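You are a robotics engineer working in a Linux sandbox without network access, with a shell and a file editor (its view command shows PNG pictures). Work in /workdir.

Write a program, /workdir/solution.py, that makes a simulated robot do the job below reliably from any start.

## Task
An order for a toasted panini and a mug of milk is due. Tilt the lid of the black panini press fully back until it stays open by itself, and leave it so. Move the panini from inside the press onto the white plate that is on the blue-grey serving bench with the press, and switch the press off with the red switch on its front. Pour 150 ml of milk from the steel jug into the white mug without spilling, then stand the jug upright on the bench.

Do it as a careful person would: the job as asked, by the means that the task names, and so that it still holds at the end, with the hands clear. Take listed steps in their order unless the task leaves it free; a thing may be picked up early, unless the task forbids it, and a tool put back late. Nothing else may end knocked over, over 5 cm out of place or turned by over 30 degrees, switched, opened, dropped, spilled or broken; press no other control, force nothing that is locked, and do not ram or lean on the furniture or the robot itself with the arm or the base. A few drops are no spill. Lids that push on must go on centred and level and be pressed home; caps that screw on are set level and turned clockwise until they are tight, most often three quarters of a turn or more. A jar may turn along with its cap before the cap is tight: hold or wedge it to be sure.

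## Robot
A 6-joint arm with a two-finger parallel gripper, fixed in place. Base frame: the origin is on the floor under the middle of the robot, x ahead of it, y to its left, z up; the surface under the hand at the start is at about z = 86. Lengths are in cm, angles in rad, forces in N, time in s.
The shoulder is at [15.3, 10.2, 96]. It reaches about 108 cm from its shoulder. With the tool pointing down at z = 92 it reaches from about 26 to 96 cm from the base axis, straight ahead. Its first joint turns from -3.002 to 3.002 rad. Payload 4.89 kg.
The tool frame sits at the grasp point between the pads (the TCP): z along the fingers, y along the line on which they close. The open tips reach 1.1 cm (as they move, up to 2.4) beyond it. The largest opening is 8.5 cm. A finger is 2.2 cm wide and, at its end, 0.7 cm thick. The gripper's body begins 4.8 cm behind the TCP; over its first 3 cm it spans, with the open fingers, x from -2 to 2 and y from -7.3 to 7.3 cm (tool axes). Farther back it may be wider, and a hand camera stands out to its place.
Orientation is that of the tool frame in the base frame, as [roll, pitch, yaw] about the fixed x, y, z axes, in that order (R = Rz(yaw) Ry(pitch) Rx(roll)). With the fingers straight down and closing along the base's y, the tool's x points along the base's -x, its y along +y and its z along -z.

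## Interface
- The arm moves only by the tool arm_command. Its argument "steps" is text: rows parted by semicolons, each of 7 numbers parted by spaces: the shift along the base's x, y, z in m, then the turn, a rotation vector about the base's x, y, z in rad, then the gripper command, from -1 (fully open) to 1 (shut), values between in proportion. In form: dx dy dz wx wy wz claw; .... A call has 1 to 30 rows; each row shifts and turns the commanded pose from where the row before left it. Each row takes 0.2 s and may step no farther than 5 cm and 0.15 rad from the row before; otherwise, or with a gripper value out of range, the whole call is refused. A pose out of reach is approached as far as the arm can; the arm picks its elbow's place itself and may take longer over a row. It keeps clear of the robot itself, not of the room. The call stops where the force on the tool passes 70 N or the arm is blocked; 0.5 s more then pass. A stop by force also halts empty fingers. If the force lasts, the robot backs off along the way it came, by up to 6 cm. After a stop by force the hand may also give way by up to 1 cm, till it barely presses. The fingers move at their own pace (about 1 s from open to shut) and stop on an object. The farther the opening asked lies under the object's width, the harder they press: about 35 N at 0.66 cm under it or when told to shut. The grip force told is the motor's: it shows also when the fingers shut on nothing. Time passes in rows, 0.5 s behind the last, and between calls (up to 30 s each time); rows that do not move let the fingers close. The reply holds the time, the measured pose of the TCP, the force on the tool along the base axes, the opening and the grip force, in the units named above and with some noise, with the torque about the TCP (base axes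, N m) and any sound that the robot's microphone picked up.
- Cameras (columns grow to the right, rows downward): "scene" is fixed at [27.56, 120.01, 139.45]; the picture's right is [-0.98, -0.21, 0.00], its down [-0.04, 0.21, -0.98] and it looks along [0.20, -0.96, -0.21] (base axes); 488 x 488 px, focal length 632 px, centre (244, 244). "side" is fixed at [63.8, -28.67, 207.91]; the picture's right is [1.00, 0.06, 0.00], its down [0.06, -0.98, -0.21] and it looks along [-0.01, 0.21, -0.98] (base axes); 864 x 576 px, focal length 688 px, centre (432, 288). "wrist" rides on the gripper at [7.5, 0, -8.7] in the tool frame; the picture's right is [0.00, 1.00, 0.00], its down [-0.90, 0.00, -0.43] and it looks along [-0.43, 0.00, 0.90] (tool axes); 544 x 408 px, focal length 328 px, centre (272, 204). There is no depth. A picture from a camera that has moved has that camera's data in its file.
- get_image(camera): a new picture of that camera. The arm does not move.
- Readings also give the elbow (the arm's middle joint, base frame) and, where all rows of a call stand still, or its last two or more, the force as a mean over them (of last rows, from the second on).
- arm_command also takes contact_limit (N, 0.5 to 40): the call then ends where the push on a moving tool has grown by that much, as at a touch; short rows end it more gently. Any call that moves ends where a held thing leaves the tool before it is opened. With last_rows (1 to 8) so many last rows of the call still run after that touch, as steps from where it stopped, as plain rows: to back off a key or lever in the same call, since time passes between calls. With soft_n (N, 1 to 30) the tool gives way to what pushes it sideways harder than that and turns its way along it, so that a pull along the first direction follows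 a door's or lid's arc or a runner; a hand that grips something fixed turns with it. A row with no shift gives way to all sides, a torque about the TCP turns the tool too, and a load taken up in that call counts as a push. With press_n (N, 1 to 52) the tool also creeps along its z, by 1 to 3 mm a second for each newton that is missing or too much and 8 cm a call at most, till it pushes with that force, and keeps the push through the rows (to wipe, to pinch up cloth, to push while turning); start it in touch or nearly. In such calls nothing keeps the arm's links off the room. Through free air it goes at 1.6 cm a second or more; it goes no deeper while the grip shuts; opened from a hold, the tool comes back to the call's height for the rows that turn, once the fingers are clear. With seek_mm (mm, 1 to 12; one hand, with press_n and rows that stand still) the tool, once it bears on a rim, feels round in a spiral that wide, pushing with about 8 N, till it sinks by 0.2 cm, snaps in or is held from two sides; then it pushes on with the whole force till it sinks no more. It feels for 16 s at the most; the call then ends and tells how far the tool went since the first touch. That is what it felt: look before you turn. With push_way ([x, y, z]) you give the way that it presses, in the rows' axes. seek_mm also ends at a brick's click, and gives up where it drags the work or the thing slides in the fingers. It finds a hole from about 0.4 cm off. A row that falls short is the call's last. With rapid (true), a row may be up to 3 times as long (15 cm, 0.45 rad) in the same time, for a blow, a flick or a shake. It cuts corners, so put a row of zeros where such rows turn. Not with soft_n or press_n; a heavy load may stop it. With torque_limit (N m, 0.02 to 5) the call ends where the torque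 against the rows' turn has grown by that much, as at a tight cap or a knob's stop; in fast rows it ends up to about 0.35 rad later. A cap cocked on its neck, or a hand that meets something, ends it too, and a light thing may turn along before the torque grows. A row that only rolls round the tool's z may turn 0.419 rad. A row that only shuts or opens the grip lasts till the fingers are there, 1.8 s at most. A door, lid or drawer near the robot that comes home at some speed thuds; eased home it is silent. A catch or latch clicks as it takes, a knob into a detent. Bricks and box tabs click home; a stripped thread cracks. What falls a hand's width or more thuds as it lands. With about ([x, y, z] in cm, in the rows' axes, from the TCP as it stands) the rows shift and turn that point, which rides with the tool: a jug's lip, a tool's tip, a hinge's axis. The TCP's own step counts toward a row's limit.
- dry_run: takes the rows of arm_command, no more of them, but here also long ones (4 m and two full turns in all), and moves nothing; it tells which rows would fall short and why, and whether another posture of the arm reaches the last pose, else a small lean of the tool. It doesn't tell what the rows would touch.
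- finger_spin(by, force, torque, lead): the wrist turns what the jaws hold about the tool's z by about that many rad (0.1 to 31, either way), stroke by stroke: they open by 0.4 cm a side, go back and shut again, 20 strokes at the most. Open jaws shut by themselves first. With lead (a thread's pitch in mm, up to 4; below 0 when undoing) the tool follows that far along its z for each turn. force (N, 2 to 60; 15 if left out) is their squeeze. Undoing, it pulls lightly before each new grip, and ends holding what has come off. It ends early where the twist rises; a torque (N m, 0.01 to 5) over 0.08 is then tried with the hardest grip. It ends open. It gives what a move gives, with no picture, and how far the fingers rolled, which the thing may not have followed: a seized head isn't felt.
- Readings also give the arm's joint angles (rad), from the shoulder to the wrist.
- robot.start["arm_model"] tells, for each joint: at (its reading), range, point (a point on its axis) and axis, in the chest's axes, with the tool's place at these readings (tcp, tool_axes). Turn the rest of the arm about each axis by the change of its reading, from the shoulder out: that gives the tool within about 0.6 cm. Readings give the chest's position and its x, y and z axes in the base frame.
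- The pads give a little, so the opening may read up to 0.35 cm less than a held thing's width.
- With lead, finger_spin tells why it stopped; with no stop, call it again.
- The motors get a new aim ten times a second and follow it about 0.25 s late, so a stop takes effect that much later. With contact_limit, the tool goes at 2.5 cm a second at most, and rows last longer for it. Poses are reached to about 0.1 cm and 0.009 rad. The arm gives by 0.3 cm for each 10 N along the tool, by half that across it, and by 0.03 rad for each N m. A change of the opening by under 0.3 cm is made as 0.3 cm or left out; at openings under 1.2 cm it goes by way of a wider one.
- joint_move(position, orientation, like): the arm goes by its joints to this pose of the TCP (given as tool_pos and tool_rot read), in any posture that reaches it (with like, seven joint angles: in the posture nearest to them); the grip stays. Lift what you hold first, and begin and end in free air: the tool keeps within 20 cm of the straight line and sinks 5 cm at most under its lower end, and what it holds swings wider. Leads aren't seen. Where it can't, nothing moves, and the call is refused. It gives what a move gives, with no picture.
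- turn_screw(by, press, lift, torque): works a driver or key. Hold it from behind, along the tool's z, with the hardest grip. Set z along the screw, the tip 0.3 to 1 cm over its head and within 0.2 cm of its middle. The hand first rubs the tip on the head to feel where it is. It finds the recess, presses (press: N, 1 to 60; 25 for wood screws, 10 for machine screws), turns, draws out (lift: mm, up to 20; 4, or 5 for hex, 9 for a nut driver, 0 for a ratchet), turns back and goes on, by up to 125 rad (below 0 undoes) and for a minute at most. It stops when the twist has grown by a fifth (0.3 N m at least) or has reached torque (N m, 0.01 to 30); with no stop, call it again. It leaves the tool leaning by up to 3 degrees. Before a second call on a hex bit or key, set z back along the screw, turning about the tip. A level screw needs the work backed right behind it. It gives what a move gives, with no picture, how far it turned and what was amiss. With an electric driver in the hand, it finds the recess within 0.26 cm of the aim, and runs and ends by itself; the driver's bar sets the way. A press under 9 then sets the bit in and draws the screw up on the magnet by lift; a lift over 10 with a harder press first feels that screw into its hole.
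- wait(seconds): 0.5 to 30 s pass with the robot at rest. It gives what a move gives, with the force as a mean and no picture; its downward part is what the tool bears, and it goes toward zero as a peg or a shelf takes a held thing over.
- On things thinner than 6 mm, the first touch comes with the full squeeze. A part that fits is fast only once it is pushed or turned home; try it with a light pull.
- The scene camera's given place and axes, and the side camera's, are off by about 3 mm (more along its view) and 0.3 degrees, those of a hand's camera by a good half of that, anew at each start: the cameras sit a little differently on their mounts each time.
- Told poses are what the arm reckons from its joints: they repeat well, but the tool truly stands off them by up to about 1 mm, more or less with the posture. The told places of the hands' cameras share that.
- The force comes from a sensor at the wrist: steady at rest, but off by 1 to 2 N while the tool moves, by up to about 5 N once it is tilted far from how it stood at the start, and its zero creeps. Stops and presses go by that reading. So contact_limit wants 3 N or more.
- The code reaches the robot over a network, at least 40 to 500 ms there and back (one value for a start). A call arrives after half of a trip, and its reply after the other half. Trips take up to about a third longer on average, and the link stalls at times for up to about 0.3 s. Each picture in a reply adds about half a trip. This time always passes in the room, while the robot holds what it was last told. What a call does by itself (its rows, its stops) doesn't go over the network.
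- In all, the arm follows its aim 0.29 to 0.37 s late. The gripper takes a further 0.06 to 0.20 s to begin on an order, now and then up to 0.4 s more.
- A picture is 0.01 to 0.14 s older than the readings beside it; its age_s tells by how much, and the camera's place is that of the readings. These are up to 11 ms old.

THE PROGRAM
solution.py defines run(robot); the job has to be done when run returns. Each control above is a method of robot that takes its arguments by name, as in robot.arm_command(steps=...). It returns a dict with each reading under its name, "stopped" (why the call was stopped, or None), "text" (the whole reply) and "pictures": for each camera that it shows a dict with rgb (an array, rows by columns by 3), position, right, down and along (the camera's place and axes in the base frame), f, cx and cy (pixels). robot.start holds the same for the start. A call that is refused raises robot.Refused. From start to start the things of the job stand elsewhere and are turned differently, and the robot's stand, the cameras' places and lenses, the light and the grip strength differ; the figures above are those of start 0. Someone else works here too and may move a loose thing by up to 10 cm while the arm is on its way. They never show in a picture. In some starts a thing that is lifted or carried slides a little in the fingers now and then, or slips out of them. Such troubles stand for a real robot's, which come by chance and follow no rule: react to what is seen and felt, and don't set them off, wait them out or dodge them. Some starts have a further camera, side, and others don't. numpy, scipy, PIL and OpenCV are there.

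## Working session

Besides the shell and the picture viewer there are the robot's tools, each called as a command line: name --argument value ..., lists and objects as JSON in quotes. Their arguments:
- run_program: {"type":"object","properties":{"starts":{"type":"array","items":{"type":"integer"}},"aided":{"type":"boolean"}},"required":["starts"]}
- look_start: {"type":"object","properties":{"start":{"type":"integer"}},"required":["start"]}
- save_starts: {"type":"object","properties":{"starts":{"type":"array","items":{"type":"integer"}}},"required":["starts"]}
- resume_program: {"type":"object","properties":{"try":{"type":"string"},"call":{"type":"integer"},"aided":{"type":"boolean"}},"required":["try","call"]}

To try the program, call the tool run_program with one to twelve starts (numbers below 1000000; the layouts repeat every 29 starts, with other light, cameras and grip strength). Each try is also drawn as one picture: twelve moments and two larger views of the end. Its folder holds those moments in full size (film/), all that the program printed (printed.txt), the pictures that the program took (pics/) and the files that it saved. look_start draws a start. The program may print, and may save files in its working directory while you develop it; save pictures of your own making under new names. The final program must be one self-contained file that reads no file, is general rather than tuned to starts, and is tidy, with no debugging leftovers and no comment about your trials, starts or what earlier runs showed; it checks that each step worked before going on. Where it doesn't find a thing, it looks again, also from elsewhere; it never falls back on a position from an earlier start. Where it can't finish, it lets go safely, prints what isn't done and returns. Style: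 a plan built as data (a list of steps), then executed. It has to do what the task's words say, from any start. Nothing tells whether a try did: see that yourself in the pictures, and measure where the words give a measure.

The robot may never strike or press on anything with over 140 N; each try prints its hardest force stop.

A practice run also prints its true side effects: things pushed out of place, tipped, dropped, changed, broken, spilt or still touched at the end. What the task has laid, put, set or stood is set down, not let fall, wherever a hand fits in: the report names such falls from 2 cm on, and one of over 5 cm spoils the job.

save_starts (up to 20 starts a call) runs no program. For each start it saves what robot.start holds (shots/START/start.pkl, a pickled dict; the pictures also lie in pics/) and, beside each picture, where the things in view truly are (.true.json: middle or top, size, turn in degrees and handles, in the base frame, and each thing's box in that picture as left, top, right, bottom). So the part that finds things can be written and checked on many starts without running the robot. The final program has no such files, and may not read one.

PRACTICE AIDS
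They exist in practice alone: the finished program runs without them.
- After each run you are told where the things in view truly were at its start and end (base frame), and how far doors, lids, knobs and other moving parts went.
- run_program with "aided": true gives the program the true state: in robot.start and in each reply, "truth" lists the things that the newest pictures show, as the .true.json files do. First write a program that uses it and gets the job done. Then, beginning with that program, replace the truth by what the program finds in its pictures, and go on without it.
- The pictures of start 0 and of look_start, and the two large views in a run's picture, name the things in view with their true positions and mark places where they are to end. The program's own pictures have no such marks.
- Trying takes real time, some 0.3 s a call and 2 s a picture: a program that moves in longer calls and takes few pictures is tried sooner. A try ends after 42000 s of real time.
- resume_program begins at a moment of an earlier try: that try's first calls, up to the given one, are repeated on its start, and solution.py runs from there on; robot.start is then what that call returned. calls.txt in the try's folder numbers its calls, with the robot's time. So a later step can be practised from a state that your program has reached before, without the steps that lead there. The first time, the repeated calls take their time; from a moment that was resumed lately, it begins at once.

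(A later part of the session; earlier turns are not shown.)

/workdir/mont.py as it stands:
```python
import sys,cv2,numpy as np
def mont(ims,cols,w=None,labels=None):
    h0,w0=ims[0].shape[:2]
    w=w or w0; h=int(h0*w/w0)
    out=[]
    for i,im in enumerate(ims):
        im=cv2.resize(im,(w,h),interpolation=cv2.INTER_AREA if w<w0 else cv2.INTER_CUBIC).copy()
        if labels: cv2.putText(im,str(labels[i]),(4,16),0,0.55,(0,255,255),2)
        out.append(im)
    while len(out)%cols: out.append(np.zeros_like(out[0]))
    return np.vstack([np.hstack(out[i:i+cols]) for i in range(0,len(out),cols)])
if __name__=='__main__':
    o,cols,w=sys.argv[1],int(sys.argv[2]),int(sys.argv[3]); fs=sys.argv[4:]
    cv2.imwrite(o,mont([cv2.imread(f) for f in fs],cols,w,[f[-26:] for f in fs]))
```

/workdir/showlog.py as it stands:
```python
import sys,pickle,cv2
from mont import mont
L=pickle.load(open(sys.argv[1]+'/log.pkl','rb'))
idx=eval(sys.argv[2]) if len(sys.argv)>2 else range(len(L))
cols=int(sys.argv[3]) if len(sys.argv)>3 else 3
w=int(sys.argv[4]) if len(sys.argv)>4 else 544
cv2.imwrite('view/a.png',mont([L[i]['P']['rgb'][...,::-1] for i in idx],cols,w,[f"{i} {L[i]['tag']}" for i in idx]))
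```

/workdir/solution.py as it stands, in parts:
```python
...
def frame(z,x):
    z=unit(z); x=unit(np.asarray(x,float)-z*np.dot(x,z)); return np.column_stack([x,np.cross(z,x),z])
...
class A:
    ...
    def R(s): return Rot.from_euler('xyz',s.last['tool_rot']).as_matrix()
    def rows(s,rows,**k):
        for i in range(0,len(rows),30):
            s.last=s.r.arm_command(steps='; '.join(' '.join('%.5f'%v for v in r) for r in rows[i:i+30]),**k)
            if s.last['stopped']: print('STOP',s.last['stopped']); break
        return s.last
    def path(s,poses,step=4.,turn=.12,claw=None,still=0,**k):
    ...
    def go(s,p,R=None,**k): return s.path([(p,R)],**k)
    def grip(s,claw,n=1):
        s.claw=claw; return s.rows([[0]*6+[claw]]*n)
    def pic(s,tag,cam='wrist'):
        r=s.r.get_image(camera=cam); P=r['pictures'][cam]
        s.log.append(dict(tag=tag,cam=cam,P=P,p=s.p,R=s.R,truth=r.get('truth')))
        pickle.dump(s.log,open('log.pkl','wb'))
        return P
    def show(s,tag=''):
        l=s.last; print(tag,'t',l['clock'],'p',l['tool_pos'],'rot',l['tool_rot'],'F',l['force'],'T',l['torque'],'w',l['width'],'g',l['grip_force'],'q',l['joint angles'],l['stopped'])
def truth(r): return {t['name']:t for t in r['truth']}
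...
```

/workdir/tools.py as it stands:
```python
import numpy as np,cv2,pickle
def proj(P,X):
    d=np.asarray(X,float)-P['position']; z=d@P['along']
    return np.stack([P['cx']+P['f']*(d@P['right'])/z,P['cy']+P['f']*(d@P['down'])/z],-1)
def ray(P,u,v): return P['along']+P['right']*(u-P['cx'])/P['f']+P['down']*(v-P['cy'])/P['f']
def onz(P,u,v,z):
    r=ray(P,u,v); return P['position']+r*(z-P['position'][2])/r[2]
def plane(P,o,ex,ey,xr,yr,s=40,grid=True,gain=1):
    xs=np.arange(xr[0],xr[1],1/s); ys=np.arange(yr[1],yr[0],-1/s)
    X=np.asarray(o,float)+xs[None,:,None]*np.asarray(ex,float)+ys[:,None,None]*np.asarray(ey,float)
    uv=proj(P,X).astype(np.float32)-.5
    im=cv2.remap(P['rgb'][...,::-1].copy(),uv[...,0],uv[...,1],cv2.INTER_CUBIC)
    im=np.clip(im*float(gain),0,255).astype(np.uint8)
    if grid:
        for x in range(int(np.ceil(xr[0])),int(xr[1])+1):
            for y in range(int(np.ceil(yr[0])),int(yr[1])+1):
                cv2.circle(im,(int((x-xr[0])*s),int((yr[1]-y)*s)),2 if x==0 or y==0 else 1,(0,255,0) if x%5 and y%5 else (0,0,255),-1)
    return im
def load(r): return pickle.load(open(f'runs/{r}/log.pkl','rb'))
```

```bash
cd /workdir; cut -c1-230 runs/005_start0/printed.txt | head -34; python3 - <<'E'
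from tools import *
from mont import mont
L=load('005_start0')
ims=[cv2.resize(l['P']['rgb'][...,::-1],(544,408)) for l in L]
idx=[1,3,4,6,5,12,13,14,15]
a=mont([ims[i] for i in idx],3,544,[L[i]['tag'] for i in idx])
b=plane(L[0]['P'],[103.3,-2-10,93.1],[1,0,0],[0,0,1],(-34,6.8),(-9,13),gain=2.5)
cv2.imwrite('view/a.png',np.vstack([a,b[:,:a.shape[1]]]))
E
```

```text
[-0.74323579 -0.25801762  1.17240434  0.91478706  1.57123333 -0.74164322] [-0.744, -0.257, 0.0, 1.171, 0.915, 1.571, -0.742]
None
side t 4.6 p [73.66, -29.9, 118.65] rot [-3.046, 0.733, -1.674] F [-0.3, 0.2, 0.3] T [-0.04, -0.07, -0.02] w 8.51 g 0.1 q [-0.794, 0.953, 0.0, 0.077, 0.586, 0.96, -2.367] None
pre t 10.6 p [69.12, -1.98, 105.48] rot [-2.36, 0.002, -1.57] F [-2.9, 1.3, 1.0] T [-0.13, -0.22, -0.11] w 4.29 g 0.1 q [-0.339, 0.11, 0.0, 2.07, 2.932, 1.333, -1.815] None
in t 14.8 p [74.15, -2.0, 100.47] rot [-2.36, 0.002, -1.57] F [-2.9, 1.6, 0.4] T [-0.16, -0.28, -0.13] w 4.29 g 0.0 q [-0.305, 0.3, 0.0, 1.99, 3.047, 1.356, -1.789] None
shut t 17.0 p [74.16, -2.01, 100.48] rot [-2.36, 0.002, -1.57] F [-1.9, 1.4, 1.0] T [-0.13, -0.42, -0.05] w 2.17 g 35.0 q [-0.305, 0.3, 0.0, 1.99, 3.047, 1.356, -1.791] None
cage t 18.2 p [74.16, -2.01, 100.48] rot [-2.36, 0.002, -1.57] F [-2.7, 1.7, 0.5] T [-0.17, -0.25, -0.13] w 2.89 g 0.1 q [-0.305, 0.3, 0.0, 1.99, 3.047, 1.356, -1.791] None
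17 t 19.7 p [74.47, -2.03, 101.69] rot [-2.353, -0.003, -1.571] F [-5.3, 1.0, -3.8] T [-0.1, -0.3, -0.08] w 2.96 g 2.1 q [-0.302, 0.288, 0.0, 1.972, 3.026, 1.361, -1.791] None
12.9
20 t 21.4 p [74.95, -2.03, 103.5] rot [-2.355, -0.003, -1.571] F [-6.3, 1.3, -3.4] T [-0.11, -0.26, -0.11] w 2.96 g 2.6 q [-0.298, 0.271, 0.0, 1.936, 2.971, 1.363, -1.787] None
16.4
30 t 23.4 p [77.23, -2.03, 108.17] rot [-2.36, 0.003, -1.569] F [-6.8, 0.2, -1.8] T [-0.19, -0.23, -0.09] w 2.96 g 2.7 q [-0.288, 0.258, 0.0, 1.81, 2.827, 1.365, -1.777] None
26.4
40 t 25.5 p [80.27, -1.93, 112.48] rot [-2.358, 0.005, -1.569] F [-6.3, 1.7, -1.0] T [-0.21, -0.25, -0.13] w 2.96 g 1.6 q [-0.272, 0.283, 0.0, 1.656, 2.702, 1.375, -1.765] None
36.5
50 t 27.5 p [84.01, -2.01, 116.19] rot [-2.356, -0.003, -1.569] F [-5.8, 1.4, -0.7] T [-0.13, -0.29, -0.12] w 2.96 g 1.5 q [-0.253, 0.342, 0.0, 1.478, 2.59, 1.395, -1.756] None
46.6
60 t 29.5 p [88.25, -2.01, 119.09] rot [-2.349, -0.002, -1.578] F [-3.8, 0.9, -1.5] T [-0.15, -0.28, -0.13] w 2.93 g 0.9 q [-0.236, 0.429, 0.0, 1.285, 2.494, 1.41, -1.735] None
56.3
70 t 31.7 p [93.1, -1.98, 121.37] rot [-2.272, 0.005, -1.571] F [-3.2, 1.2, -1.7] T [-0.17, -0.31, -0.1] w 2.93 g 0.8 q [-0.227, 0.534, 0.0, 1.115, 2.506, 1.396, -1.714] None
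66.5
75 t 33.3 p [95.45, -2.01, 122.2] rot [-2.27, -0.003, -1.573] F [-3.6, 1.9, 0.1] T [-0.13, -0.24, -0.14] w 2.93 g 0.1 q [-0.216, 0.599, 0.0, 0.993, 2.452, 1.408, -1.714] None
71.4
grip t 36.4 p [95.52, -2.01, 122.09] rot [-2.271, 0.0, -1.567] F [-1.3, 2.1, -3.1] T [0.13, -0.26, -0.14] w 2.17 g 20.2 q [-0.22, 0.6, 0.0, 0.995, 2.454, 1.4, -1.716] None
[-0.21538302  0.64640511  0.95356708  2.54887678  1.39481896 -1.69562889]
80 t 38.2 p [97.77, -2.01, 122.76] rot [-2.189, -0.002, -1.576] F [-0.3, 2.3, -16.8] T [0.0, -0.16, -0.24] w 2.17 g 20.9 q [-0.213, 0.648, 0.0, 0.951, 2.543, 1.403, -1.693] None
{'name': 'panini press lid', 'centre': [102.3, -2.0, 106.9], 'handles': [[97.9, -2.0, 122.7]], 'moves': 'turns', 'axis': [0.0, 1.0, 0.0], 'pivot': [103.4, -2.0, 93.1], 'now': 76.8, 'shut_open': [0.0, 100.0]}
[-0.21109474  0.71349786  0.89069219  2.64161322  1.38832675 -1.67753272]
85 t 40.5 p [100.15, -2.03, 123.65] rot [-2.092, 0.0, -1.576] F [-1.8, 1.3, -18.3] T [-0.08, -0.18, -0.36] w 2.17 g 20.3 q [-0.211, 0.707, 0.0, 0.894, 2.641, 1.393, -1.674] None
{'name': 'panini press lid', 'centre': [103.5, -2.0, 107.3], 'handles': [[100.5, -2.0, 123.5]], 'moves': 'turns', 'axis': [0.0, 1.0, 0.0], 'pivot': [103.2, -2.0, 93.5], 'now': 83.1, 'shut_open': [0.0, 100.0]}
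[-0.20646525  0.79206427  0.81037382  2.7286231   1.38391599 -1.65908356]
90 t 42.7 p [102.77, -2.03, 123.43] rot [-2.0, 0.002, -1.562] F [-3.3, 1.7, -17.9] T [0.13, 0.0, -0.44] w 2.17 g 20.9 q [-0.211, 0.787, 0.0, 0.824, 2.744, 1.37, -1.662] None
{'name': 'panini press lid', 'centre': [104.8, -2.0, 106.8], 'handles': [[103.3, -2.0, 123.3]], 'moves': 'turns', 'axis': [0.0, 1.0, 0.0], 'pivot': [103.3, -2.0, 93.1], 'now': 87.2, 'shut_open': [0.0, 100.0]}
[-0.20331464  0.89503701  0.74598458  2.94476835  1.37450151 -1.62410474]
```

View /workdir/view/a.png

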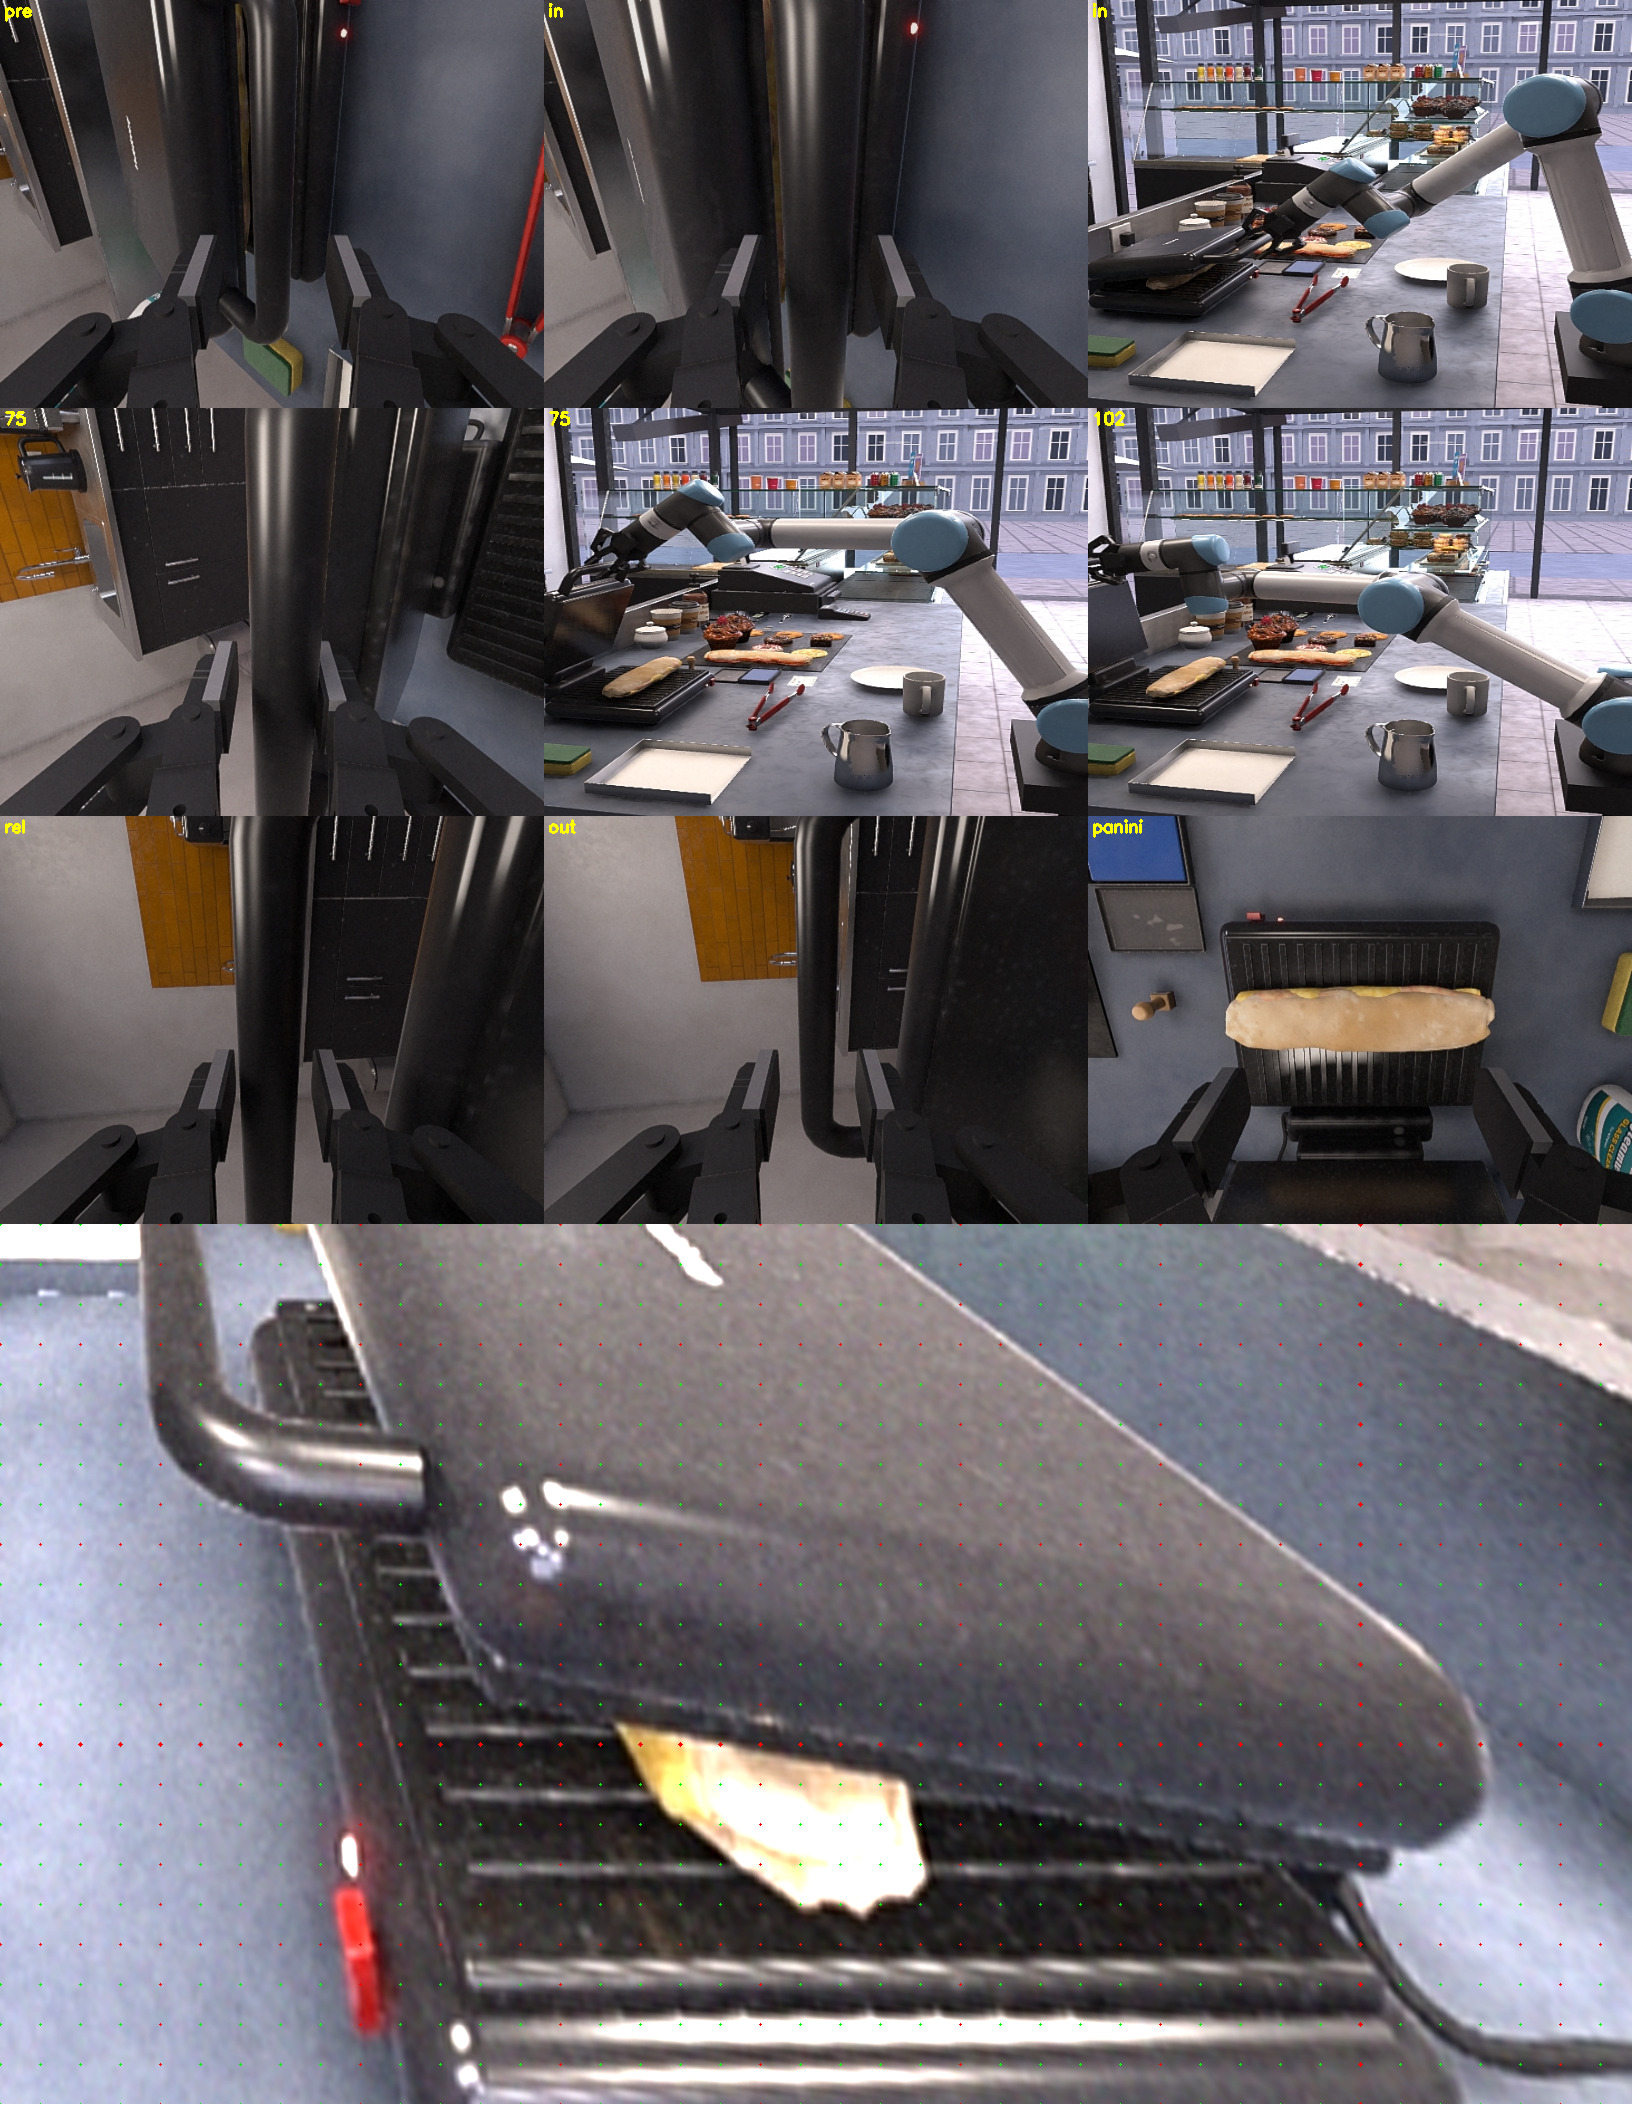

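```bash
cd /workdir; cat > dev/e4.py <<'E'
def run(robot):
    a=A(robot); T=truth(robot.start)
    piv=np.array(T['panini press lid']['pivot'])+[0,3,0]
    def lid(psi,pitch,r=30.1,back=0):
        psi,pitch=np.radians([psi,pitch]); z=np.array([np.cos(pitch),0,-np.sin(pitch)])
        return piv+r*np.array([-np.cos(psi),0,np.sin(psi)])-back*z,frame(z,[0,-1,0])
    def now(): 
        t=truth(a.last).get('panini press lid',{}); return t.get('now'),t.get('pivot')
    a.go(*lid(14.2,45,back=15)); a.go(*lid(14.2,45,back=7),claw=0.0)
    a.go(*lid(14.2,45),contact_limit=8); a.pic('in','side')
    a.grip(1-2*(2.9)/8.5); a.show('cage')
    a.path([lid(p,45) for p in range(17,61,3)],still=2); a.show(60); print(now())
    for psi,pt in ((65,42),(70,40),(74,38),(78,36),(82,33),(85,30),(88,25),(91,18),(94,12)):
        a.go(*lid(psi,pt,back=.3),step=1,still=2); n=now(); a.last=robot.wait(seconds=2); print(psi,a.last['tool_pos'],a.last['mean force'],a.last['joint angles'],n,now())
    a.pic('e'); a.pic('e','scene')
    a.go(*lid(94,12,back=6)); print(now()); a.last=robot.wait(seconds=3); a.pic('e','side'); print(a.log[-1]['truth'][0])
E
cat dev/base.py dev/e4.py > solution.py
```

```text
(no output)
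```

run_program --starts '[4,21,1]' --aided true

```text
start 4: the program ran to its end; ended at 59 s after 29 calls; force stops 0; side effects: none; picture: runs/006_start4/film.png
truly, at the start (base frame, cm): panini press lid middle [95.4, -12.0, 97.9], turned to 11.5 degrees (shut 0.0, open 100.0); cheese panini middle [93.0, -12.0, 93.6], turned 0.0 degrees; side plate middle [40.6, -35.0, 87.0], turned 91.0 degrees; panini press switch middle [82.9, -23.0, 88.7], turned to 7.0 degrees (shut -7.0, open 7.0); steel milk jug middle [54.3, 13.8, 91.5], turned -113.0 degrees; mug middle [58.4, -32.5, 90.7], turned -80.0 degrees; serving bench top [75.0, -63.3, 86.0], turned -90.0 degrees
truly, at the end (base frame, cm): panini press lid middle [112.8, -12.0, 106.1], turned to 100.0 degrees (shut 0.0, open 100.0); cheese panini middle [93.0, -12.0, 93.7], turned 0.0 degrees; side plate middle [40.6, -35.0, 87.0], turned 91.0 degrees; panini press switch middle [82.9, -23.0, 88.7], turned to 7.0 degrees (shut -7.0, open 7.0); steel milk jug middle [54.3, 13.8, 91.5], turned -113.0 degrees; mug middle [58.4, -32.5, 90.7], turned -80.0 degrees; serving bench top [75.0, -63.3, 86.0], turned -90.0 degrees; spray bottle trigger middle [106.3, 22.0, 108.5], turned to -0.0 degrees (shut 0.0, open 20.0); panini press middle [96.6, -12.0, 89.4], turned -90.0 degrees; spray bottle middle [110.0, 22.0, 99.5], turned 0.0 degrees; panini press plug middle [120.3, -35.0, 93.5], turned -90.0 degrees; panini press cord middle [116.1, -27.4, 86.9]
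truly, parts that move: panini press lid turns from 0 (shut) to 100 (open) degrees: 11.5 at the start, 11.5 to 100 on the way, 100 at the end; panini press switch turns from -7 (shut) to 7 (open) degrees: 7 at the start, 7 to 7 on the way, 7 at the end; spray bottle trigger turns from 0 (shut) to 20 (open) degrees: -0 at the start, -0 to -0 on the way, -0 at the end
cage t 10.8 p [79.11, -9.06, 100.52] rot [-2.354, 0.003, -1.569] F [0.3, -0.4, -1.8] T [0.0, -0.17, 0.07] w 2.88 g 0.0 q [-0.4, 0.408, 0.0, 1.827, 2.983, 1.288, -1.859] None
60 t 14.9 p [92.79, -8.98, 118.91] rot [-2.358, 0.002, -1.576] F [-1.1, -1.4, -3.4] T [0.0, -0.16, 0.11] w 2.88 g 0.7 q [-0.319, 0.562, 0.0, 1.08, 2.4, 1.349, -1.794] None
(55.5, [108.3, -12.0, 93.1])
65 [95.3, -8.99, 120.61] [-0.7, -0.34, -3.65] [-0.312, 0.616, 0.0, 0.983, 2.41, 1.342, -1.787] (61.4, [108.3, -12.0, 93.1]) (61.4, [108.3, -12.0, 93.1])
70 [97.75, -9.0, 121.56] [-0.87, -1.19, -2.91] [-0.305, 0.681, 0.0, 0.878, 2.409, 1.337, -1.77] (66.3, [108.3, -12.0, 93.1]) (66.3, [108.3, -12.0, 93.1])
74 [99.71, -8.97, 122.19] [-0.55, -1.01, -2.66] [-0.3, 0.735, 0.0, 0.789, 2.409, 1.335, -1.756] (70.2, [108.3, -12.0, 93.1]) (70.2, [108.3, -12.0, 93.1])
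78 [101.85, -9.01, 122.76] [0.03, -0.68, -3.44] [-0.291, 0.801, 0.0, 0.682, 2.405, 1.339, -1.747] (74.4, [108.3, -12.0, 93.1]) (74.4, [108.3, -12.0, 93.1])
82 [103.81, -9.0, 123.04] [-0.11, -0.9, -2.13] [-0.288, 0.864, 0.0, 0.597, 2.436, 1.332, -1.73] (78.0, [108.3, -12.0, 93.1]) (78.0, [108.3, -12.0, 93.1])
85 [105.51, -9.02, 123.28] [0.31, -1.17, -2.28] [-0.286, 0.925, 0.0, 0.508, 2.459, 1.321, -1.719] (81.3, [108.3, -12.0, 93.1]) (81.3, [108.3, -12.0, 93.1])
88 [106.92, -8.95, 123.32] [0.99, -0.97, -1.75] [-0.281, 0.969, 0.0, 0.489, 2.576, 1.318, -1.688] (86.5, [108.3, -12.0, 93.1]) (86.5, [108.3, -12.0, 93.1])
91 [108.57, -9.05, 123.3] [1.36, -2.08, -1.34] [-0.281, 1.044, 0.0, 0.431, 2.726, 1.302, -1.66] (90.6, [108.3, -12.0, 93.1]) (90.6, [108.3, -12.0, 93.1])
94 [110.08, -9.01, 123.11] [0.87, -1.06, -2.31] [-0.278, 1.148, 0.0, 0.293, 2.791, 1.3, -1.632] (100.0, [108.3, -12.0, 93.1]) (100.0, [108.3, -12.0, 93.1])
(100.0, [108.3, -12.0, 93.1])
{'name': 'panini press lid', 'centre': [112.8, -12.0, 106.1], 'handles': [[115.0, -12.0, 122.5]], 'moves': 'turns', 'axis': [0.0, 1.0, 0.0], 'pivot': [108.3, -12.0, 93.1], 'now': 100.0, 'shut_open': [0.0, 100.0]}

start 21: the program ran to its end; ended at 62 s after 29 calls; force stops 0; side effects: none; picture: runs/006_start21/film.png
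truly, at the start (base frame, cm): panini press lid middle [95.4, -7.0, 97.9], turned to 11.5 degrees (shut 0.0, open 100.0); cheese panini middle [93.0, -7.0, 93.6], turned 0.0 degrees; side plate middle [47.2, -22.8, 87.0], turned 156.0 degrees; panini press switch middle [82.9, -18.0, 88.7], turned to 7.0 degrees (shut -7.0, open 7.0); steel milk jug middle [38.2, 28.9, 91.5], turned 52.0 degrees; mug middle [37.7, 8.6, 90.7], turned 42.0 degrees; serving bench top [75.0, -58.3, 86.0], turned -90.0 degrees
truly, at the end (base frame, cm): panini press lid middle [112.8, -7.0, 106.1], turned to 100.0 degrees (shut 0.0, open 100.0); cheese panini middle [93.0, -7.0, 93.7], turned 0.0 degrees; side plate middle [47.2, -22.8, 87.0], turned 156.0 degrees; panini press switch middle [82.9, -18.0, 88.7], turned to 7.0 degrees (shut -7.0, open 7.0); steel milk jug middle [38.2, 28.9, 91.5], turned 52.0 degrees; mug middle [37.7, 8.6, 90.7], turned 42.0 degrees; serving bench top [75.0, -58.3, 86.0], turned -90.0 degrees; panini press middle [96.6, -7.0, 89.4], turned -90.0 degrees; panini press plug middle [120.3, -30.0, 93.5], turned -90.0 degrees; panini press cord middle [116.1, -22.4, 86.9]
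truly, parts that move: panini press lid turns from 0 (shut) to 100 (open) degrees: 11.5 at the start, 11.5 to 100 on the way, 100 at the end; panini press switch turns from -7 (shut) to 7 (open) degrees: 7 at the start, 7 to 7 on the way, 7 at the end
cage t 11.3 p [79.11, -4.06, 100.5] rot [-2.356, -0.002, -1.574] F [1.3, 3.5, 0.5] T [-0.39, 0.22, -0.36] w 2.89 g 0.0 q [-0.312, 0.401, 0.0, 1.841, 3.004, 1.356, -1.792] None
60 t 15.6 p [92.76, -3.95, 118.93] rot [-2.358, 0.004, -1.573] F [-0.9, 4.5, -1.8] T [-0.41, 0.07, -0.38] w 2.89 g 1.2 q [-0.25, 0.55, 0.0, 1.1, 2.417, 1.395, -1.747] None
(55.7, [108.3, -7.0, 93.1])
65 [95.46, -4.0, 120.52] [0.04, 4.45, -2.21] [-0.244, 0.611, 0.0, 0.995, 2.424, 1.393, -1.737] (61.7, [108.3, -7.0, 93.1]) (61.7, [108.3, -7.0, 93.1])
70 [97.73, -4.03, 121.59] [0.79, 3.58, -1.8] [-0.241, 0.667, 0.0, 0.899, 2.426, 1.382, -1.726] (66.6, [108.3, -7.0, 93.1]) (66.6, [108.3, -7.0, 93.1])
74 [99.77, -3.96, 122.18] [0.73, 3.58, -1.26] [-0.234, 0.723, 0.0, 0.813, 2.433, 1.384, -1.717] (70.6, [108.3, -7.0, 93.1]) (70.6, [108.3, -7.0, 93.1])
78 [101.77, -4.0, 122.77] [1.05, 4.05, -0.3] [-0.227, 0.785, 0.0, 0.709, 2.424, 1.391, -1.705] (74.7, [108.3, -7.0, 93.1]) (74.7, [108.3, -7.0, 93.1])
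82 [103.89, -4.02, 123.06] [0.85, 4.86, -0.71] [-0.223, 0.852, 0.0, 0.62, 2.454, 1.389, -1.695] (78.5, [108.3, -7.0, 93.1]) (78.5, [108.3, -7.0, 93.1])
85 [105.44, -3.97, 123.23] [1.56, 4.9, -0.27] [-0.223, 0.902, 0.0, 0.557, 2.498, 1.372, -1.682] (81.7, [108.3, -7.0, 93.1]) (81.7, [108.3, -7.0, 93.1])
88 [106.91, -4.02, 123.42] [1.75, 3.61, 2.04] [-0.222, 0.951, 0.0, 0.518, 2.594, 1.368, -1.667] (87.9, [108.3, -7.0, 93.1]) (87.9, [108.3, -7.0, 93.1])
91 [108.63, -4.0, 123.27] [3.1, 6.0, 0.86] [-0.22, 1.026, 0.0, 0.461, 2.737, 1.36, -1.639] (92.0, [108.3, -7.0, 93.1]) (92.1, [108.3, -7.0, 93.1])
94 [110.03, -4.0, 123.11] [2.04, 5.24, -0.31] [-0.216, 1.115, 0.0, 0.36, 2.824, 1.358, -1.618] (100.0, [108.3, -7.0, 93.1]) (100.0, [108.3, -7.0, 93.1])
(100.0, [108.3, -7.0, 93.1])
{'name': 'panini press lid', 'centre': [112.8, -7.0, 106.1], 'handles': [[115.0, -7.0, 122.5]], 'moves': 'turns', 'axis': [0.0, 1.0, 0.0], 'pivot': [108.3, -7.0, 93.1], 'now': 100.0, 'shut_open': [0.0, 100.0]}

start 1: the program ran to its end; ended at 59 s after 29 calls; force stops 0; side effects: none; picture: runs/006_start1/film.png
truly, at the start (base frame, cm): panini press lid middle [90.4, -7.0, 97.9], turned to 11.5 degrees (shut 0.0, open 100.0); cheese panini middle [88.0, -7.0, 93.6], turned 0.0 degrees; side plate middle [38.5, -29.1, 87.0], turned -95.0 degrees; panini press switch middle [77.9, -18.0, 88.7], turned to 7.0 degrees (shut -7.0, open 7.0); steel milk jug middle [38.9, 15.4, 91.5], turned -145.0 degrees; mug middle [50.5, -0.5, 90.7], turned 57.0 degrees; serving bench top [70.0, -58.3, 86.0], turned -90.0 degrees
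truly, at the end (base frame, cm): panini press lid middle [107.8, -7.0, 106.1], turned to 100.0 degrees (shut 0.0, open 100.0); cheese panini middle [88.0, -7.0, 93.7], turned 0.0 degrees; side plate middle [38.5, -29.1, 87.0], turned -95.0 degrees; panini press switch middle [77.9, -18.0, 88.7], turned to 7.0 degrees (shut -7.0, open 7.0); steel milk jug middle [38.9, 15.4, 91.5], turned -145.0 degrees; mug middle [50.5, -0.5, 90.7], turned 57.0 degrees; serving bench top [70.0, -58.3, 86.0], turned -90.0 degrees; panini press middle [91.6, -7.0, 89.4], turned -90.0 degrees; spray bottle middle [105.0, 27.0, 99.5], turned 0.0 degrees; panini press plug middle [115.3, -30.0, 93.5], turned -90.0 degrees; panini press cord middle [111.1, -22.4, 86.9]
truly, parts that move: panini press lid turns from 0 (shut) to 100 (open) degrees: 11.5 at the start, 11.5 to 100 on the way, 100 at the end; panini press switch turns from -7 (shut) to 7 (open) degrees: 7 at the start, 7 to 7 on the way, 7 at the end
cage t 10.6 p [74.09, -3.97, 100.52] rot [-2.36, 0.0, -1.573] F [0.3, 0.1, -0.4] T [-0.03, -0.06, 0.02] w 2.88 g 0.0 q [-0.342, 0.3, 0.0, 1.988, 3.04, 1.333, -1.817] None
60 t 14.7 p [87.76, -4.04, 118.86] rot [-2.354, -0.002, -1.567] F [-1.3, 0.4, -2.2] T [0.04, -0.16, 0.05] w 2.92 g 0.7 q [-0.272, 0.421, 0.0, 1.299, 2.487, 1.377, -1.768] None
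(55.3, [103.3, -7.0, 93.1])
65 [90.37, -3.98, 120.58] [-0.53, 0.86, -3.0] [-0.264, 0.473, 0.0, 1.211, 2.503, 1.372, -1.749] (61.4, [103.3, -7.0, 93.1]) (61.4, [103.3, -7.0, 93.1])
70 [92.74, -3.94, 121.6] [-0.26, 0.23, -2.48] [-0.255, 0.527, 0.0, 1.126, 2.512, 1.379, -1.74] (66.4, [103.3, -7.0, 93.1]) (66.4, [103.3, -7.0, 93.1])
74 [94.86, -4.05, 122.28] [0.32, -0.56, -1.66] [-0.251, 0.578, 0.0, 1.047, 2.513, 1.372, -1.728] (70.5, [103.3, -7.0, 93.1]) (70.5, [103.3, -7.0, 93.1])
78 [96.71, -3.98, 122.7] [0.08, -0.63, -2.56] [-0.246, 0.623, 0.0, 0.993, 2.546, 1.372, -1.716] (74.0, [103.3, -7.0, 93.1]) (74.0, [103.3, -7.0, 93.1])
82 [98.93, -4.07, 123.08] [0.15, -0.39, -1.27] [-0.241, 0.681, 0.0, 0.915, 2.576, 1.372, -1.707] (78.2, [103.3, -7.0, 93.1]) (78.2, [103.3, -7.0, 93.1])
85 [100.42, -3.97, 123.16] [0.27, -0.88, -1.92] [-0.237, 0.721, 0.0, 0.885, 2.646, 1.365, -1.688] (80.7, [103.3, -7.0, 93.1]) (80.7, [103.3, -7.0, 93.1])
88 [101.91, -4.0, 123.42] [0.4, 0.56, 1.09] [-0.236, 0.764, 0.0, 0.859, 2.745, 1.36, -1.672] (87.0, [103.3, -7.0, 93.1]) (87.0, [103.3, -7.0, 93.1])
91 [103.6, -4.03, 123.26] [0.9, -0.86, -0.63] [-0.234, 0.826, 0.0, 0.833, 2.902, 1.351, -1.646] (90.1, [103.3, -7.0, 93.1]) (90.2, [103.3, -7.0, 93.1])
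94 [105.11, -3.97, 123.15] [0.01, -0.54, -2.01] [-0.23, 0.897, 0.0, 0.778, 3.033, 1.347, -1.614] (100.0, [103.3, -7.0, 93.1]) (100.0, [103.3, -7.0, 93.1])
(100.0, [103.3, -7.0, 93.1])
{'name': 'panini press lid', 'centre': [107.8, -7.0, 106.1], 'handles': [[110.0, -7.0, 122.5]], 'moves': 'turns', 'axis': [0.0, 1.0, 0.0], 'pivot': [103.3, -7.0, 93.1], 'now': 100.0, 'shut_open': [0.0, 100.0]}
```

```bash
cd /workdir; python3 - <<'E'
s=open('dev/base.py').read()
s=s.replace("""            if s.last['stopped']:""","""            ex={k:v for k,v in s.last.items() if k not in KNOWN}
            if ex: print('EXTRA',ex)
            if s.last['stopped']:""")
s+='''KNOWN={'stopped', 'text', 'clock', 'tool_pos', 'tool_rot', 'force', 'torque', 'width', 'grip_force', 'joint angles', 'elbow', "joints allow a turn about the tool's z of", 'chest position', 'chest axes', 'truth', 'pictures','mean force'}
def cl(w): return float(np.clip(1-2*w/8.5,-1,1))
'''
open('dev/base.py','w').write(s)
E
cat > dev/e5.py <<'E'
def run(robot):
    a=A(robot); T=truth(robot.start)
    piv=np.array(T['panini press lid']['pivot']); pl=np.array(T['side plate']['centre']); sw=np.array(T['panini press switch']['centre'])
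    def lid(psi,pitch,r=30.1,back=0):
        psi,pitch=np.radians([psi,pitch]); z=np.array([np.cos(pitch),0,-np.sin(pitch)])
        return piv+r*np.array([-np.cos(psi),0,np.sin(psi)])-back*z,frame(z,[0,-1,0])
    a.go(*lid(14.2,45,back=15)); a.go(*lid(14.2,45,back=7),claw=0.0)
    a.go(*lid(14.2,45),contact_limit=8)
    a.grip(cl(2.9))
    a.path([lid(p,45) for p in range(17,61,3)])
    a.path([lid(psi,pt) for psi,pt in ((65,44),(70,43),(74,42),(78,40),(82,38),(85,37),(88,35),(91,32),(94,29),(97,26),(100,22))],step=.7)
    a.go(*lid(100,22,back=8))
    pan=piv+[-15.3,0,.5]; R=frame([0,0,-1],[0,-1,0])
    a.go(pan+[-8,0,24],R,claw=-1); a.go(pan+[0,0,14],R); a.pic('over'); a.go(pan+[0,0,.5],contact_limit=5); a.show('down'); a.pic('down')
    w=7.2
    while w>4.5:
        a.grip(cl(w),2); a.show('%.1f'%w)
        if a.last['grip_force']>3.5: break
        w-=.31
    a.pic('grip')
    a.last=robot.wait(seconds=1.5); print(a.last['mean force'])
    a.go(a.p+[0,0,3],step=1); a.show('lift'); a.last=robot.wait(seconds=1.5); print(a.last['mean force']); a.pic('lift')
    a.go(a.p+[0,0,4]); R=frame([0,0,-1],[-1,0,0]); a.go(pl+[0,0,14],R); a.show('over plate'); a.pic('plate')
    a.go(pl+[0,0,5]); a.go(pl+[0,0,0],contact_limit=3,step=.3); a.show('placed'); a.pic('placed')
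    a.grip(-1); a.go(a.p+[0,0,15]); a.pic('after')
    t=np.radians(22); R=frame([np.sin(t),0,-np.cos(t)],[-1,0,0])
    a.go(sw+[-5,0,18],R,claw=1); a.go(sw+[-4,0,3]); a.pic('sw'); a.show()
    tip=R@[-1.1,0,2.4]
    a.go(sw+[-2,0,.6]-tip); a.pic('sw'); a.show()
    a.go(sw+[.6,0,.6]-tip,contact_limit=8,step=.15); a.show('press'); a.pic('sw'); print(a.log[-1]['truth'])
    a.go(sw+[-4,0,3]); a.pic('sw')
E
cat dev/base.py dev/e5.py > solution.py
```

```text
(no output)
```

run_program --starts '[0]' --aided true

```text
start 0: the program ran to its end; ended at 74 s after 41 calls; force stops 0; side effects: none; picture: runs/007_start0/film.png
truly, at the start (base frame, cm): panini press lid middle [90.4, -2.0, 97.9], turned to 11.5 degrees (shut 0.0, open 100.0); cheese panini middle [88.0, -2.0, 93.6], turned 0.0 degrees; side plate middle [41.2, -28.4, 87.0], turned 139.0 degrees; panini press switch middle [77.9, -13.0, 88.7], turned to 7.0 degrees (shut -7.0, open 7.0); steel milk jug middle [41.7, 26.3, 91.5], turned -33.0 degrees; mug middle [33.7, -6.2, 90.7], turned 98.0 degrees; serving bench top [70.0, -53.3, 86.0], turned -90.0 degrees
truly, at the end (base frame, cm): panini press lid middle [107.8, -2.0, 106.1], turned to 100.0 degrees (shut 0.0, open 100.0); cheese panini middle [41.1, -28.4, 89.7], turned -90.0 degrees; side plate middle [41.2, -28.4, 87.0], turned 139.0 degrees; panini press switch middle [77.9, -13.0, 88.8], turned to -7.0 degrees (shut -7.0, open 7.0); steel milk jug middle [41.7, 26.3, 91.5], turned -33.0 degrees; mug middle [33.7, -6.2, 90.7], turned 98.0 degrees; ink pad middle [75.0, -25.5, 86.8], turned -90.0 degrees; tongs middle [64.0, -3.6, 87.5], turned -90.0 degrees; loyalty card middle [61.5, -25.5, 86.0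], turned -87.0 degrees; rubber stamp middle [88.0, -26.0, 88.8], turned -90.0 degrees; panini press middle [91.6, -2.0, 89.4], turned -90.0 degrees; ham panini middle [76.5, -39.3, 88.1]; raspberry doughnut middle [76.5, -48.9, 87.9]; panini press cord middle [111.1, -17.4, 86.9]; pancake middle [65.5, -50.5, 87.0]; raspberry muffin middle [89.3, -50.4, 91.4]
truly, parts that move: panini press lid turns from 0 (shut) to 100 (open) degrees: 11.5 at the start, 11.5 to 100 on the way, 100 at the end; panini press switch turns from -7 (shut) to 7 (open) degrees: 7 at the start, -7 to 7 on the way, -7 at the end; spray bottle trigger turns from 0 (shut) to 20 (open) degrees: -0 at the start, -0 to -0 on the way, -0 at the end
'axis': [0.0, 1.0, 0.0], 'pivot': [103.4, -2.0, 93.1], 'now': 100.0, 'shut_open': [0.0, 100.0]}, {'name': 'cheese panini', 'centre': [41.1, -28.4, 89.7], 'size': [6.3, 26.8, 3.7], 'yaw': -90.0, 'tilt': 0, 'foot_top_z': [87.8, 91.5]}, {'name': 'side plate', 'centre': [41.2, -28.4, 87.0], 'size': [20.0, 19.7, 2.0], 'yaw': 139.0, 'tilt': 0, 'foot_top_z': [86.0, 88.0]}, {'name': 'panini press switch', 'centre': [77.9, -13.0, 88.8], 'handles': [[77.7, -13.0, 88.1]], 'moves': 'turns', 'axis': [0.0, -1.0, 0.0], 'pivot': [78.1, -13.0, 88.8], 'now': -7.0, 'shut_open': [-7.0, 7.0]}, {'name': 'steel milk jug', 'centre': [41.7, 26.3, 91.5], 'size': [12.5, 8.6, 11.0], 'yaw': -33.0, 'tilt': 0, 'foot_top_z': [86.0, 97.0], 'handles': [[46.8, 23.0, 93.0]]}, {'name': 'mug', 'centre': [33.7, -6.2, 90.7], 'size': [11.6, 7.8, 9.5], 'yaw': 98.0, 'tilt': 0, 'foot_top_z': [86.0, 95.5], 'handles': [[32.9, -0.9, 91.5]]}, {'name': 'ink pad', 'centre': [75.0, -25.5, 86.8], 'size': [11.0, 14.4, 1.6], 'yaw': -90.0, 'tilt': 0, 'foot_top_z': [86.0, 87.6]}, {'name': 'tongs', 'centre':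 [64.0, -3.6, 87.5], 'size': [26.9, 4.5, 3.0], 'yaw': -90.0, 'tilt': 0, 'foot_top_z': [86.0, 89.0], 'handles': [[62.5, -0.4, 87.5]]}, {'name': 'rubber stamp', 'centre': [88.0, -26.0, 88.8], 'size': [2.1, 2.1, 5.7], 'yaw': -90.0, 'tilt': 0, 'foot_top_z': [86.0, 91.7], 'handles': [[88.0, -26.0, 90.5]]}, {'name': 'panini press', 'centre': [91.6, -2.0, 89.4], 'size': [30.0, 26.3, 6.7], 'yaw': -90.0, 'tilt': 0, 'foot_top_z': [86.0, 92.7]}, {'name': 'loyalty card', 'centre': [61.5, -25.5, 86.0], 'size': [8.5, 5.5, 0.0], 'yaw': -87.0, 'tilt': 0, 'foot_top_z': [86.0, 86.0]}, {'name': 'ham panini', 'centre': [76.5, -39.3, 88.1], 'corners': [[87.8, -40.8, 87.3], [87.9, -36.8, 88.8], [64.1, -36.9, 86.9], [63.7, -40.6, 89.1]], 'top_z': 90.2}, {'name': 'panini press cord', 'centre': [111.1, -17.4, 86.9], 'corners': [[114.7, -24.7, 89.3], [104.5, -10.0, 89.0], [104.1, -11.1, 88.2], [113.4, -25.2, 86.9]], 'top_z': 90.5}, {'name': 'raspberry doughnut', 'centre': [76.5, -48.9, 87.9], 'corners': [[80.4, -48.4, 87.9], [74.2, -45.7, 87.9], [72.5, -49.6, 87.9], [77.1, -53.0, 87.9]], 'top_z': 89.1}, {'name': 'pancake', 'centre': [65.5, -50.5, 87.0], 'corners': [[70.2, -51.5, 86.9], [66.5, -45.8, 87.0], [60.9, -49.6, 87.0], [64.6, -55.1, 86.9]], 'top_z': 87.4}, {'name': 'raspberry muffin', 'centre': [89.3, -50.4, 91.4], 'corners': [[94.0, -51.5, 92.5], [90.3, -45.4, 92.4], [84.5, -49.3, 92.8], [87.7, -55.2, 92.5]], 'top_z': 97.5}]
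```

```bash
cd /workdir; sed 's/ q \[[^]]*\]//' runs/007_start0/printed.txt | cut -c1-200; python3 showlog.py runs/007_start0 'range(11)' 4 480
```

```text
down t 36.1 p [88.03, -1.97, 94.14] rot [3.14, 0.002, -1.572] F [0.1, 0.1, 0.6] T [0.01, 0.02, 0.01] w 8.47 g 0.1 None
7.2 t 38.0 p [88.02, -1.97, 94.14] rot [3.138, 0.002, -1.572] F [-0.1, 0.1, 0.5] T [-0.01, 0.0, 0.02] w 7.3 g 0.0 None
6.9 t 39.3 p [88.02, -1.97, 94.14] rot [3.138, 0.002, -1.572] F [-0.1, 0.0, 0.7] T [0.01, -0.01, 0.01] w 6.95 g 0.0 None
6.6 t 40.5 p [88.02, -1.97, 94.14] rot [3.138, 0.002, -1.572] F [-0.2, 0.1, 0.6] T [0.0, -0.01, 0.01] w 6.57 g 0.1 None
6.3 t 41.7 p [88.02, -1.97, 94.14] rot [3.138, 0.002, -1.572] F [-0.2, -0.2, 0.7] T [0.03, 0.01, 0.01] w 6.27 g 0.6 None
6.0 t 43.0 p [88.01, -1.97, 94.16] rot [3.138, 0.002, -1.572] F [-0.4, -0.1, 0.5] T [0.0, -0.04, 0.03] w 6.19 g 8.6 None
[-0.06, -0.15, 0.96]
lift t 46.9 p [87.98, -1.94, 97.11] rot [3.138, 0.002, -1.572] F [0.0, -0.1, -2.8] T [0.03, -0.03, 0.01] w 6.19 g 9.4 None
[0.07, -0.12, -2.53]
over plate t 54.1 p [41.18, -28.46, 100.99] rot [3.14, 0.007, -3.14] F [0.7, -0.1, -2.2] T [0.03, 0.11, 0.04] w 6.19 g 8.7 None
EXTRA {'stopped in row 9': "the force on the tool changed by as much as was asked; the commanded pose now lies on the row's line, as far along as the tool got"}
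STOP stopped in row 9: the force on the tool changed by as much as was asked; the commanded pose now lies on the row's line, as far along as the tool got
placed t 58.2 p [41.18, -28.38, 90.16] rot [-3.135, 0.0, -3.14] F [0.5, -0.1, -1.5] T [0.01, 0.04, 0.03] w 6.19 g 8.6 stopped in row 9: the force on the tool changed by as much as was asked; the comma
 t 66.2 p [73.9, -13.01, 91.74] rot [3.14, 0.379, -3.14] F [-1.2, 0.5, 0.8] T [-0.07, -0.13, -0.01] w 0.0 g 25.6 None
 t 67.6 p [73.93, -13.01, 91.14] rot [3.14, 0.379, -3.14] F [-1.1, 0.7, 1.1] T [-0.1, -0.11, -0.01] w 0.0 g 25.8 None
EXTRA {'heard': 'click', 'stopped in row 16': "the force on the tool changed by as much as was asked; the commanded pose now lies on the row's line, as far along as the tool got"}
STOP stopped in row 16: the force on the tool changed by as much as was asked; the commanded pose now lies on the row's line, as far along as the tool got
press t 71.7 p [75.76, -13.04, 91.1] rot [3.14, 0.379, -3.14] F [-1.3, 0.2, 0.4] T [-0.02, -0.17, -0.01] w 0.0 g 25.5 stopped in row 16: the force on the tool changed by as much as was asked; the comm
[{'name': 'panini press lid', 'centre': [107.8, -2.0, 106.1], 'handles': [[110.0, -2.0, 122.5]], 'moves': 'turns', 'axis': [0.0, 1.0, 0.0], 'pivot': [103.4, -2.0, 93.1], 'now': 100.0, 'shut_open': [0.
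```

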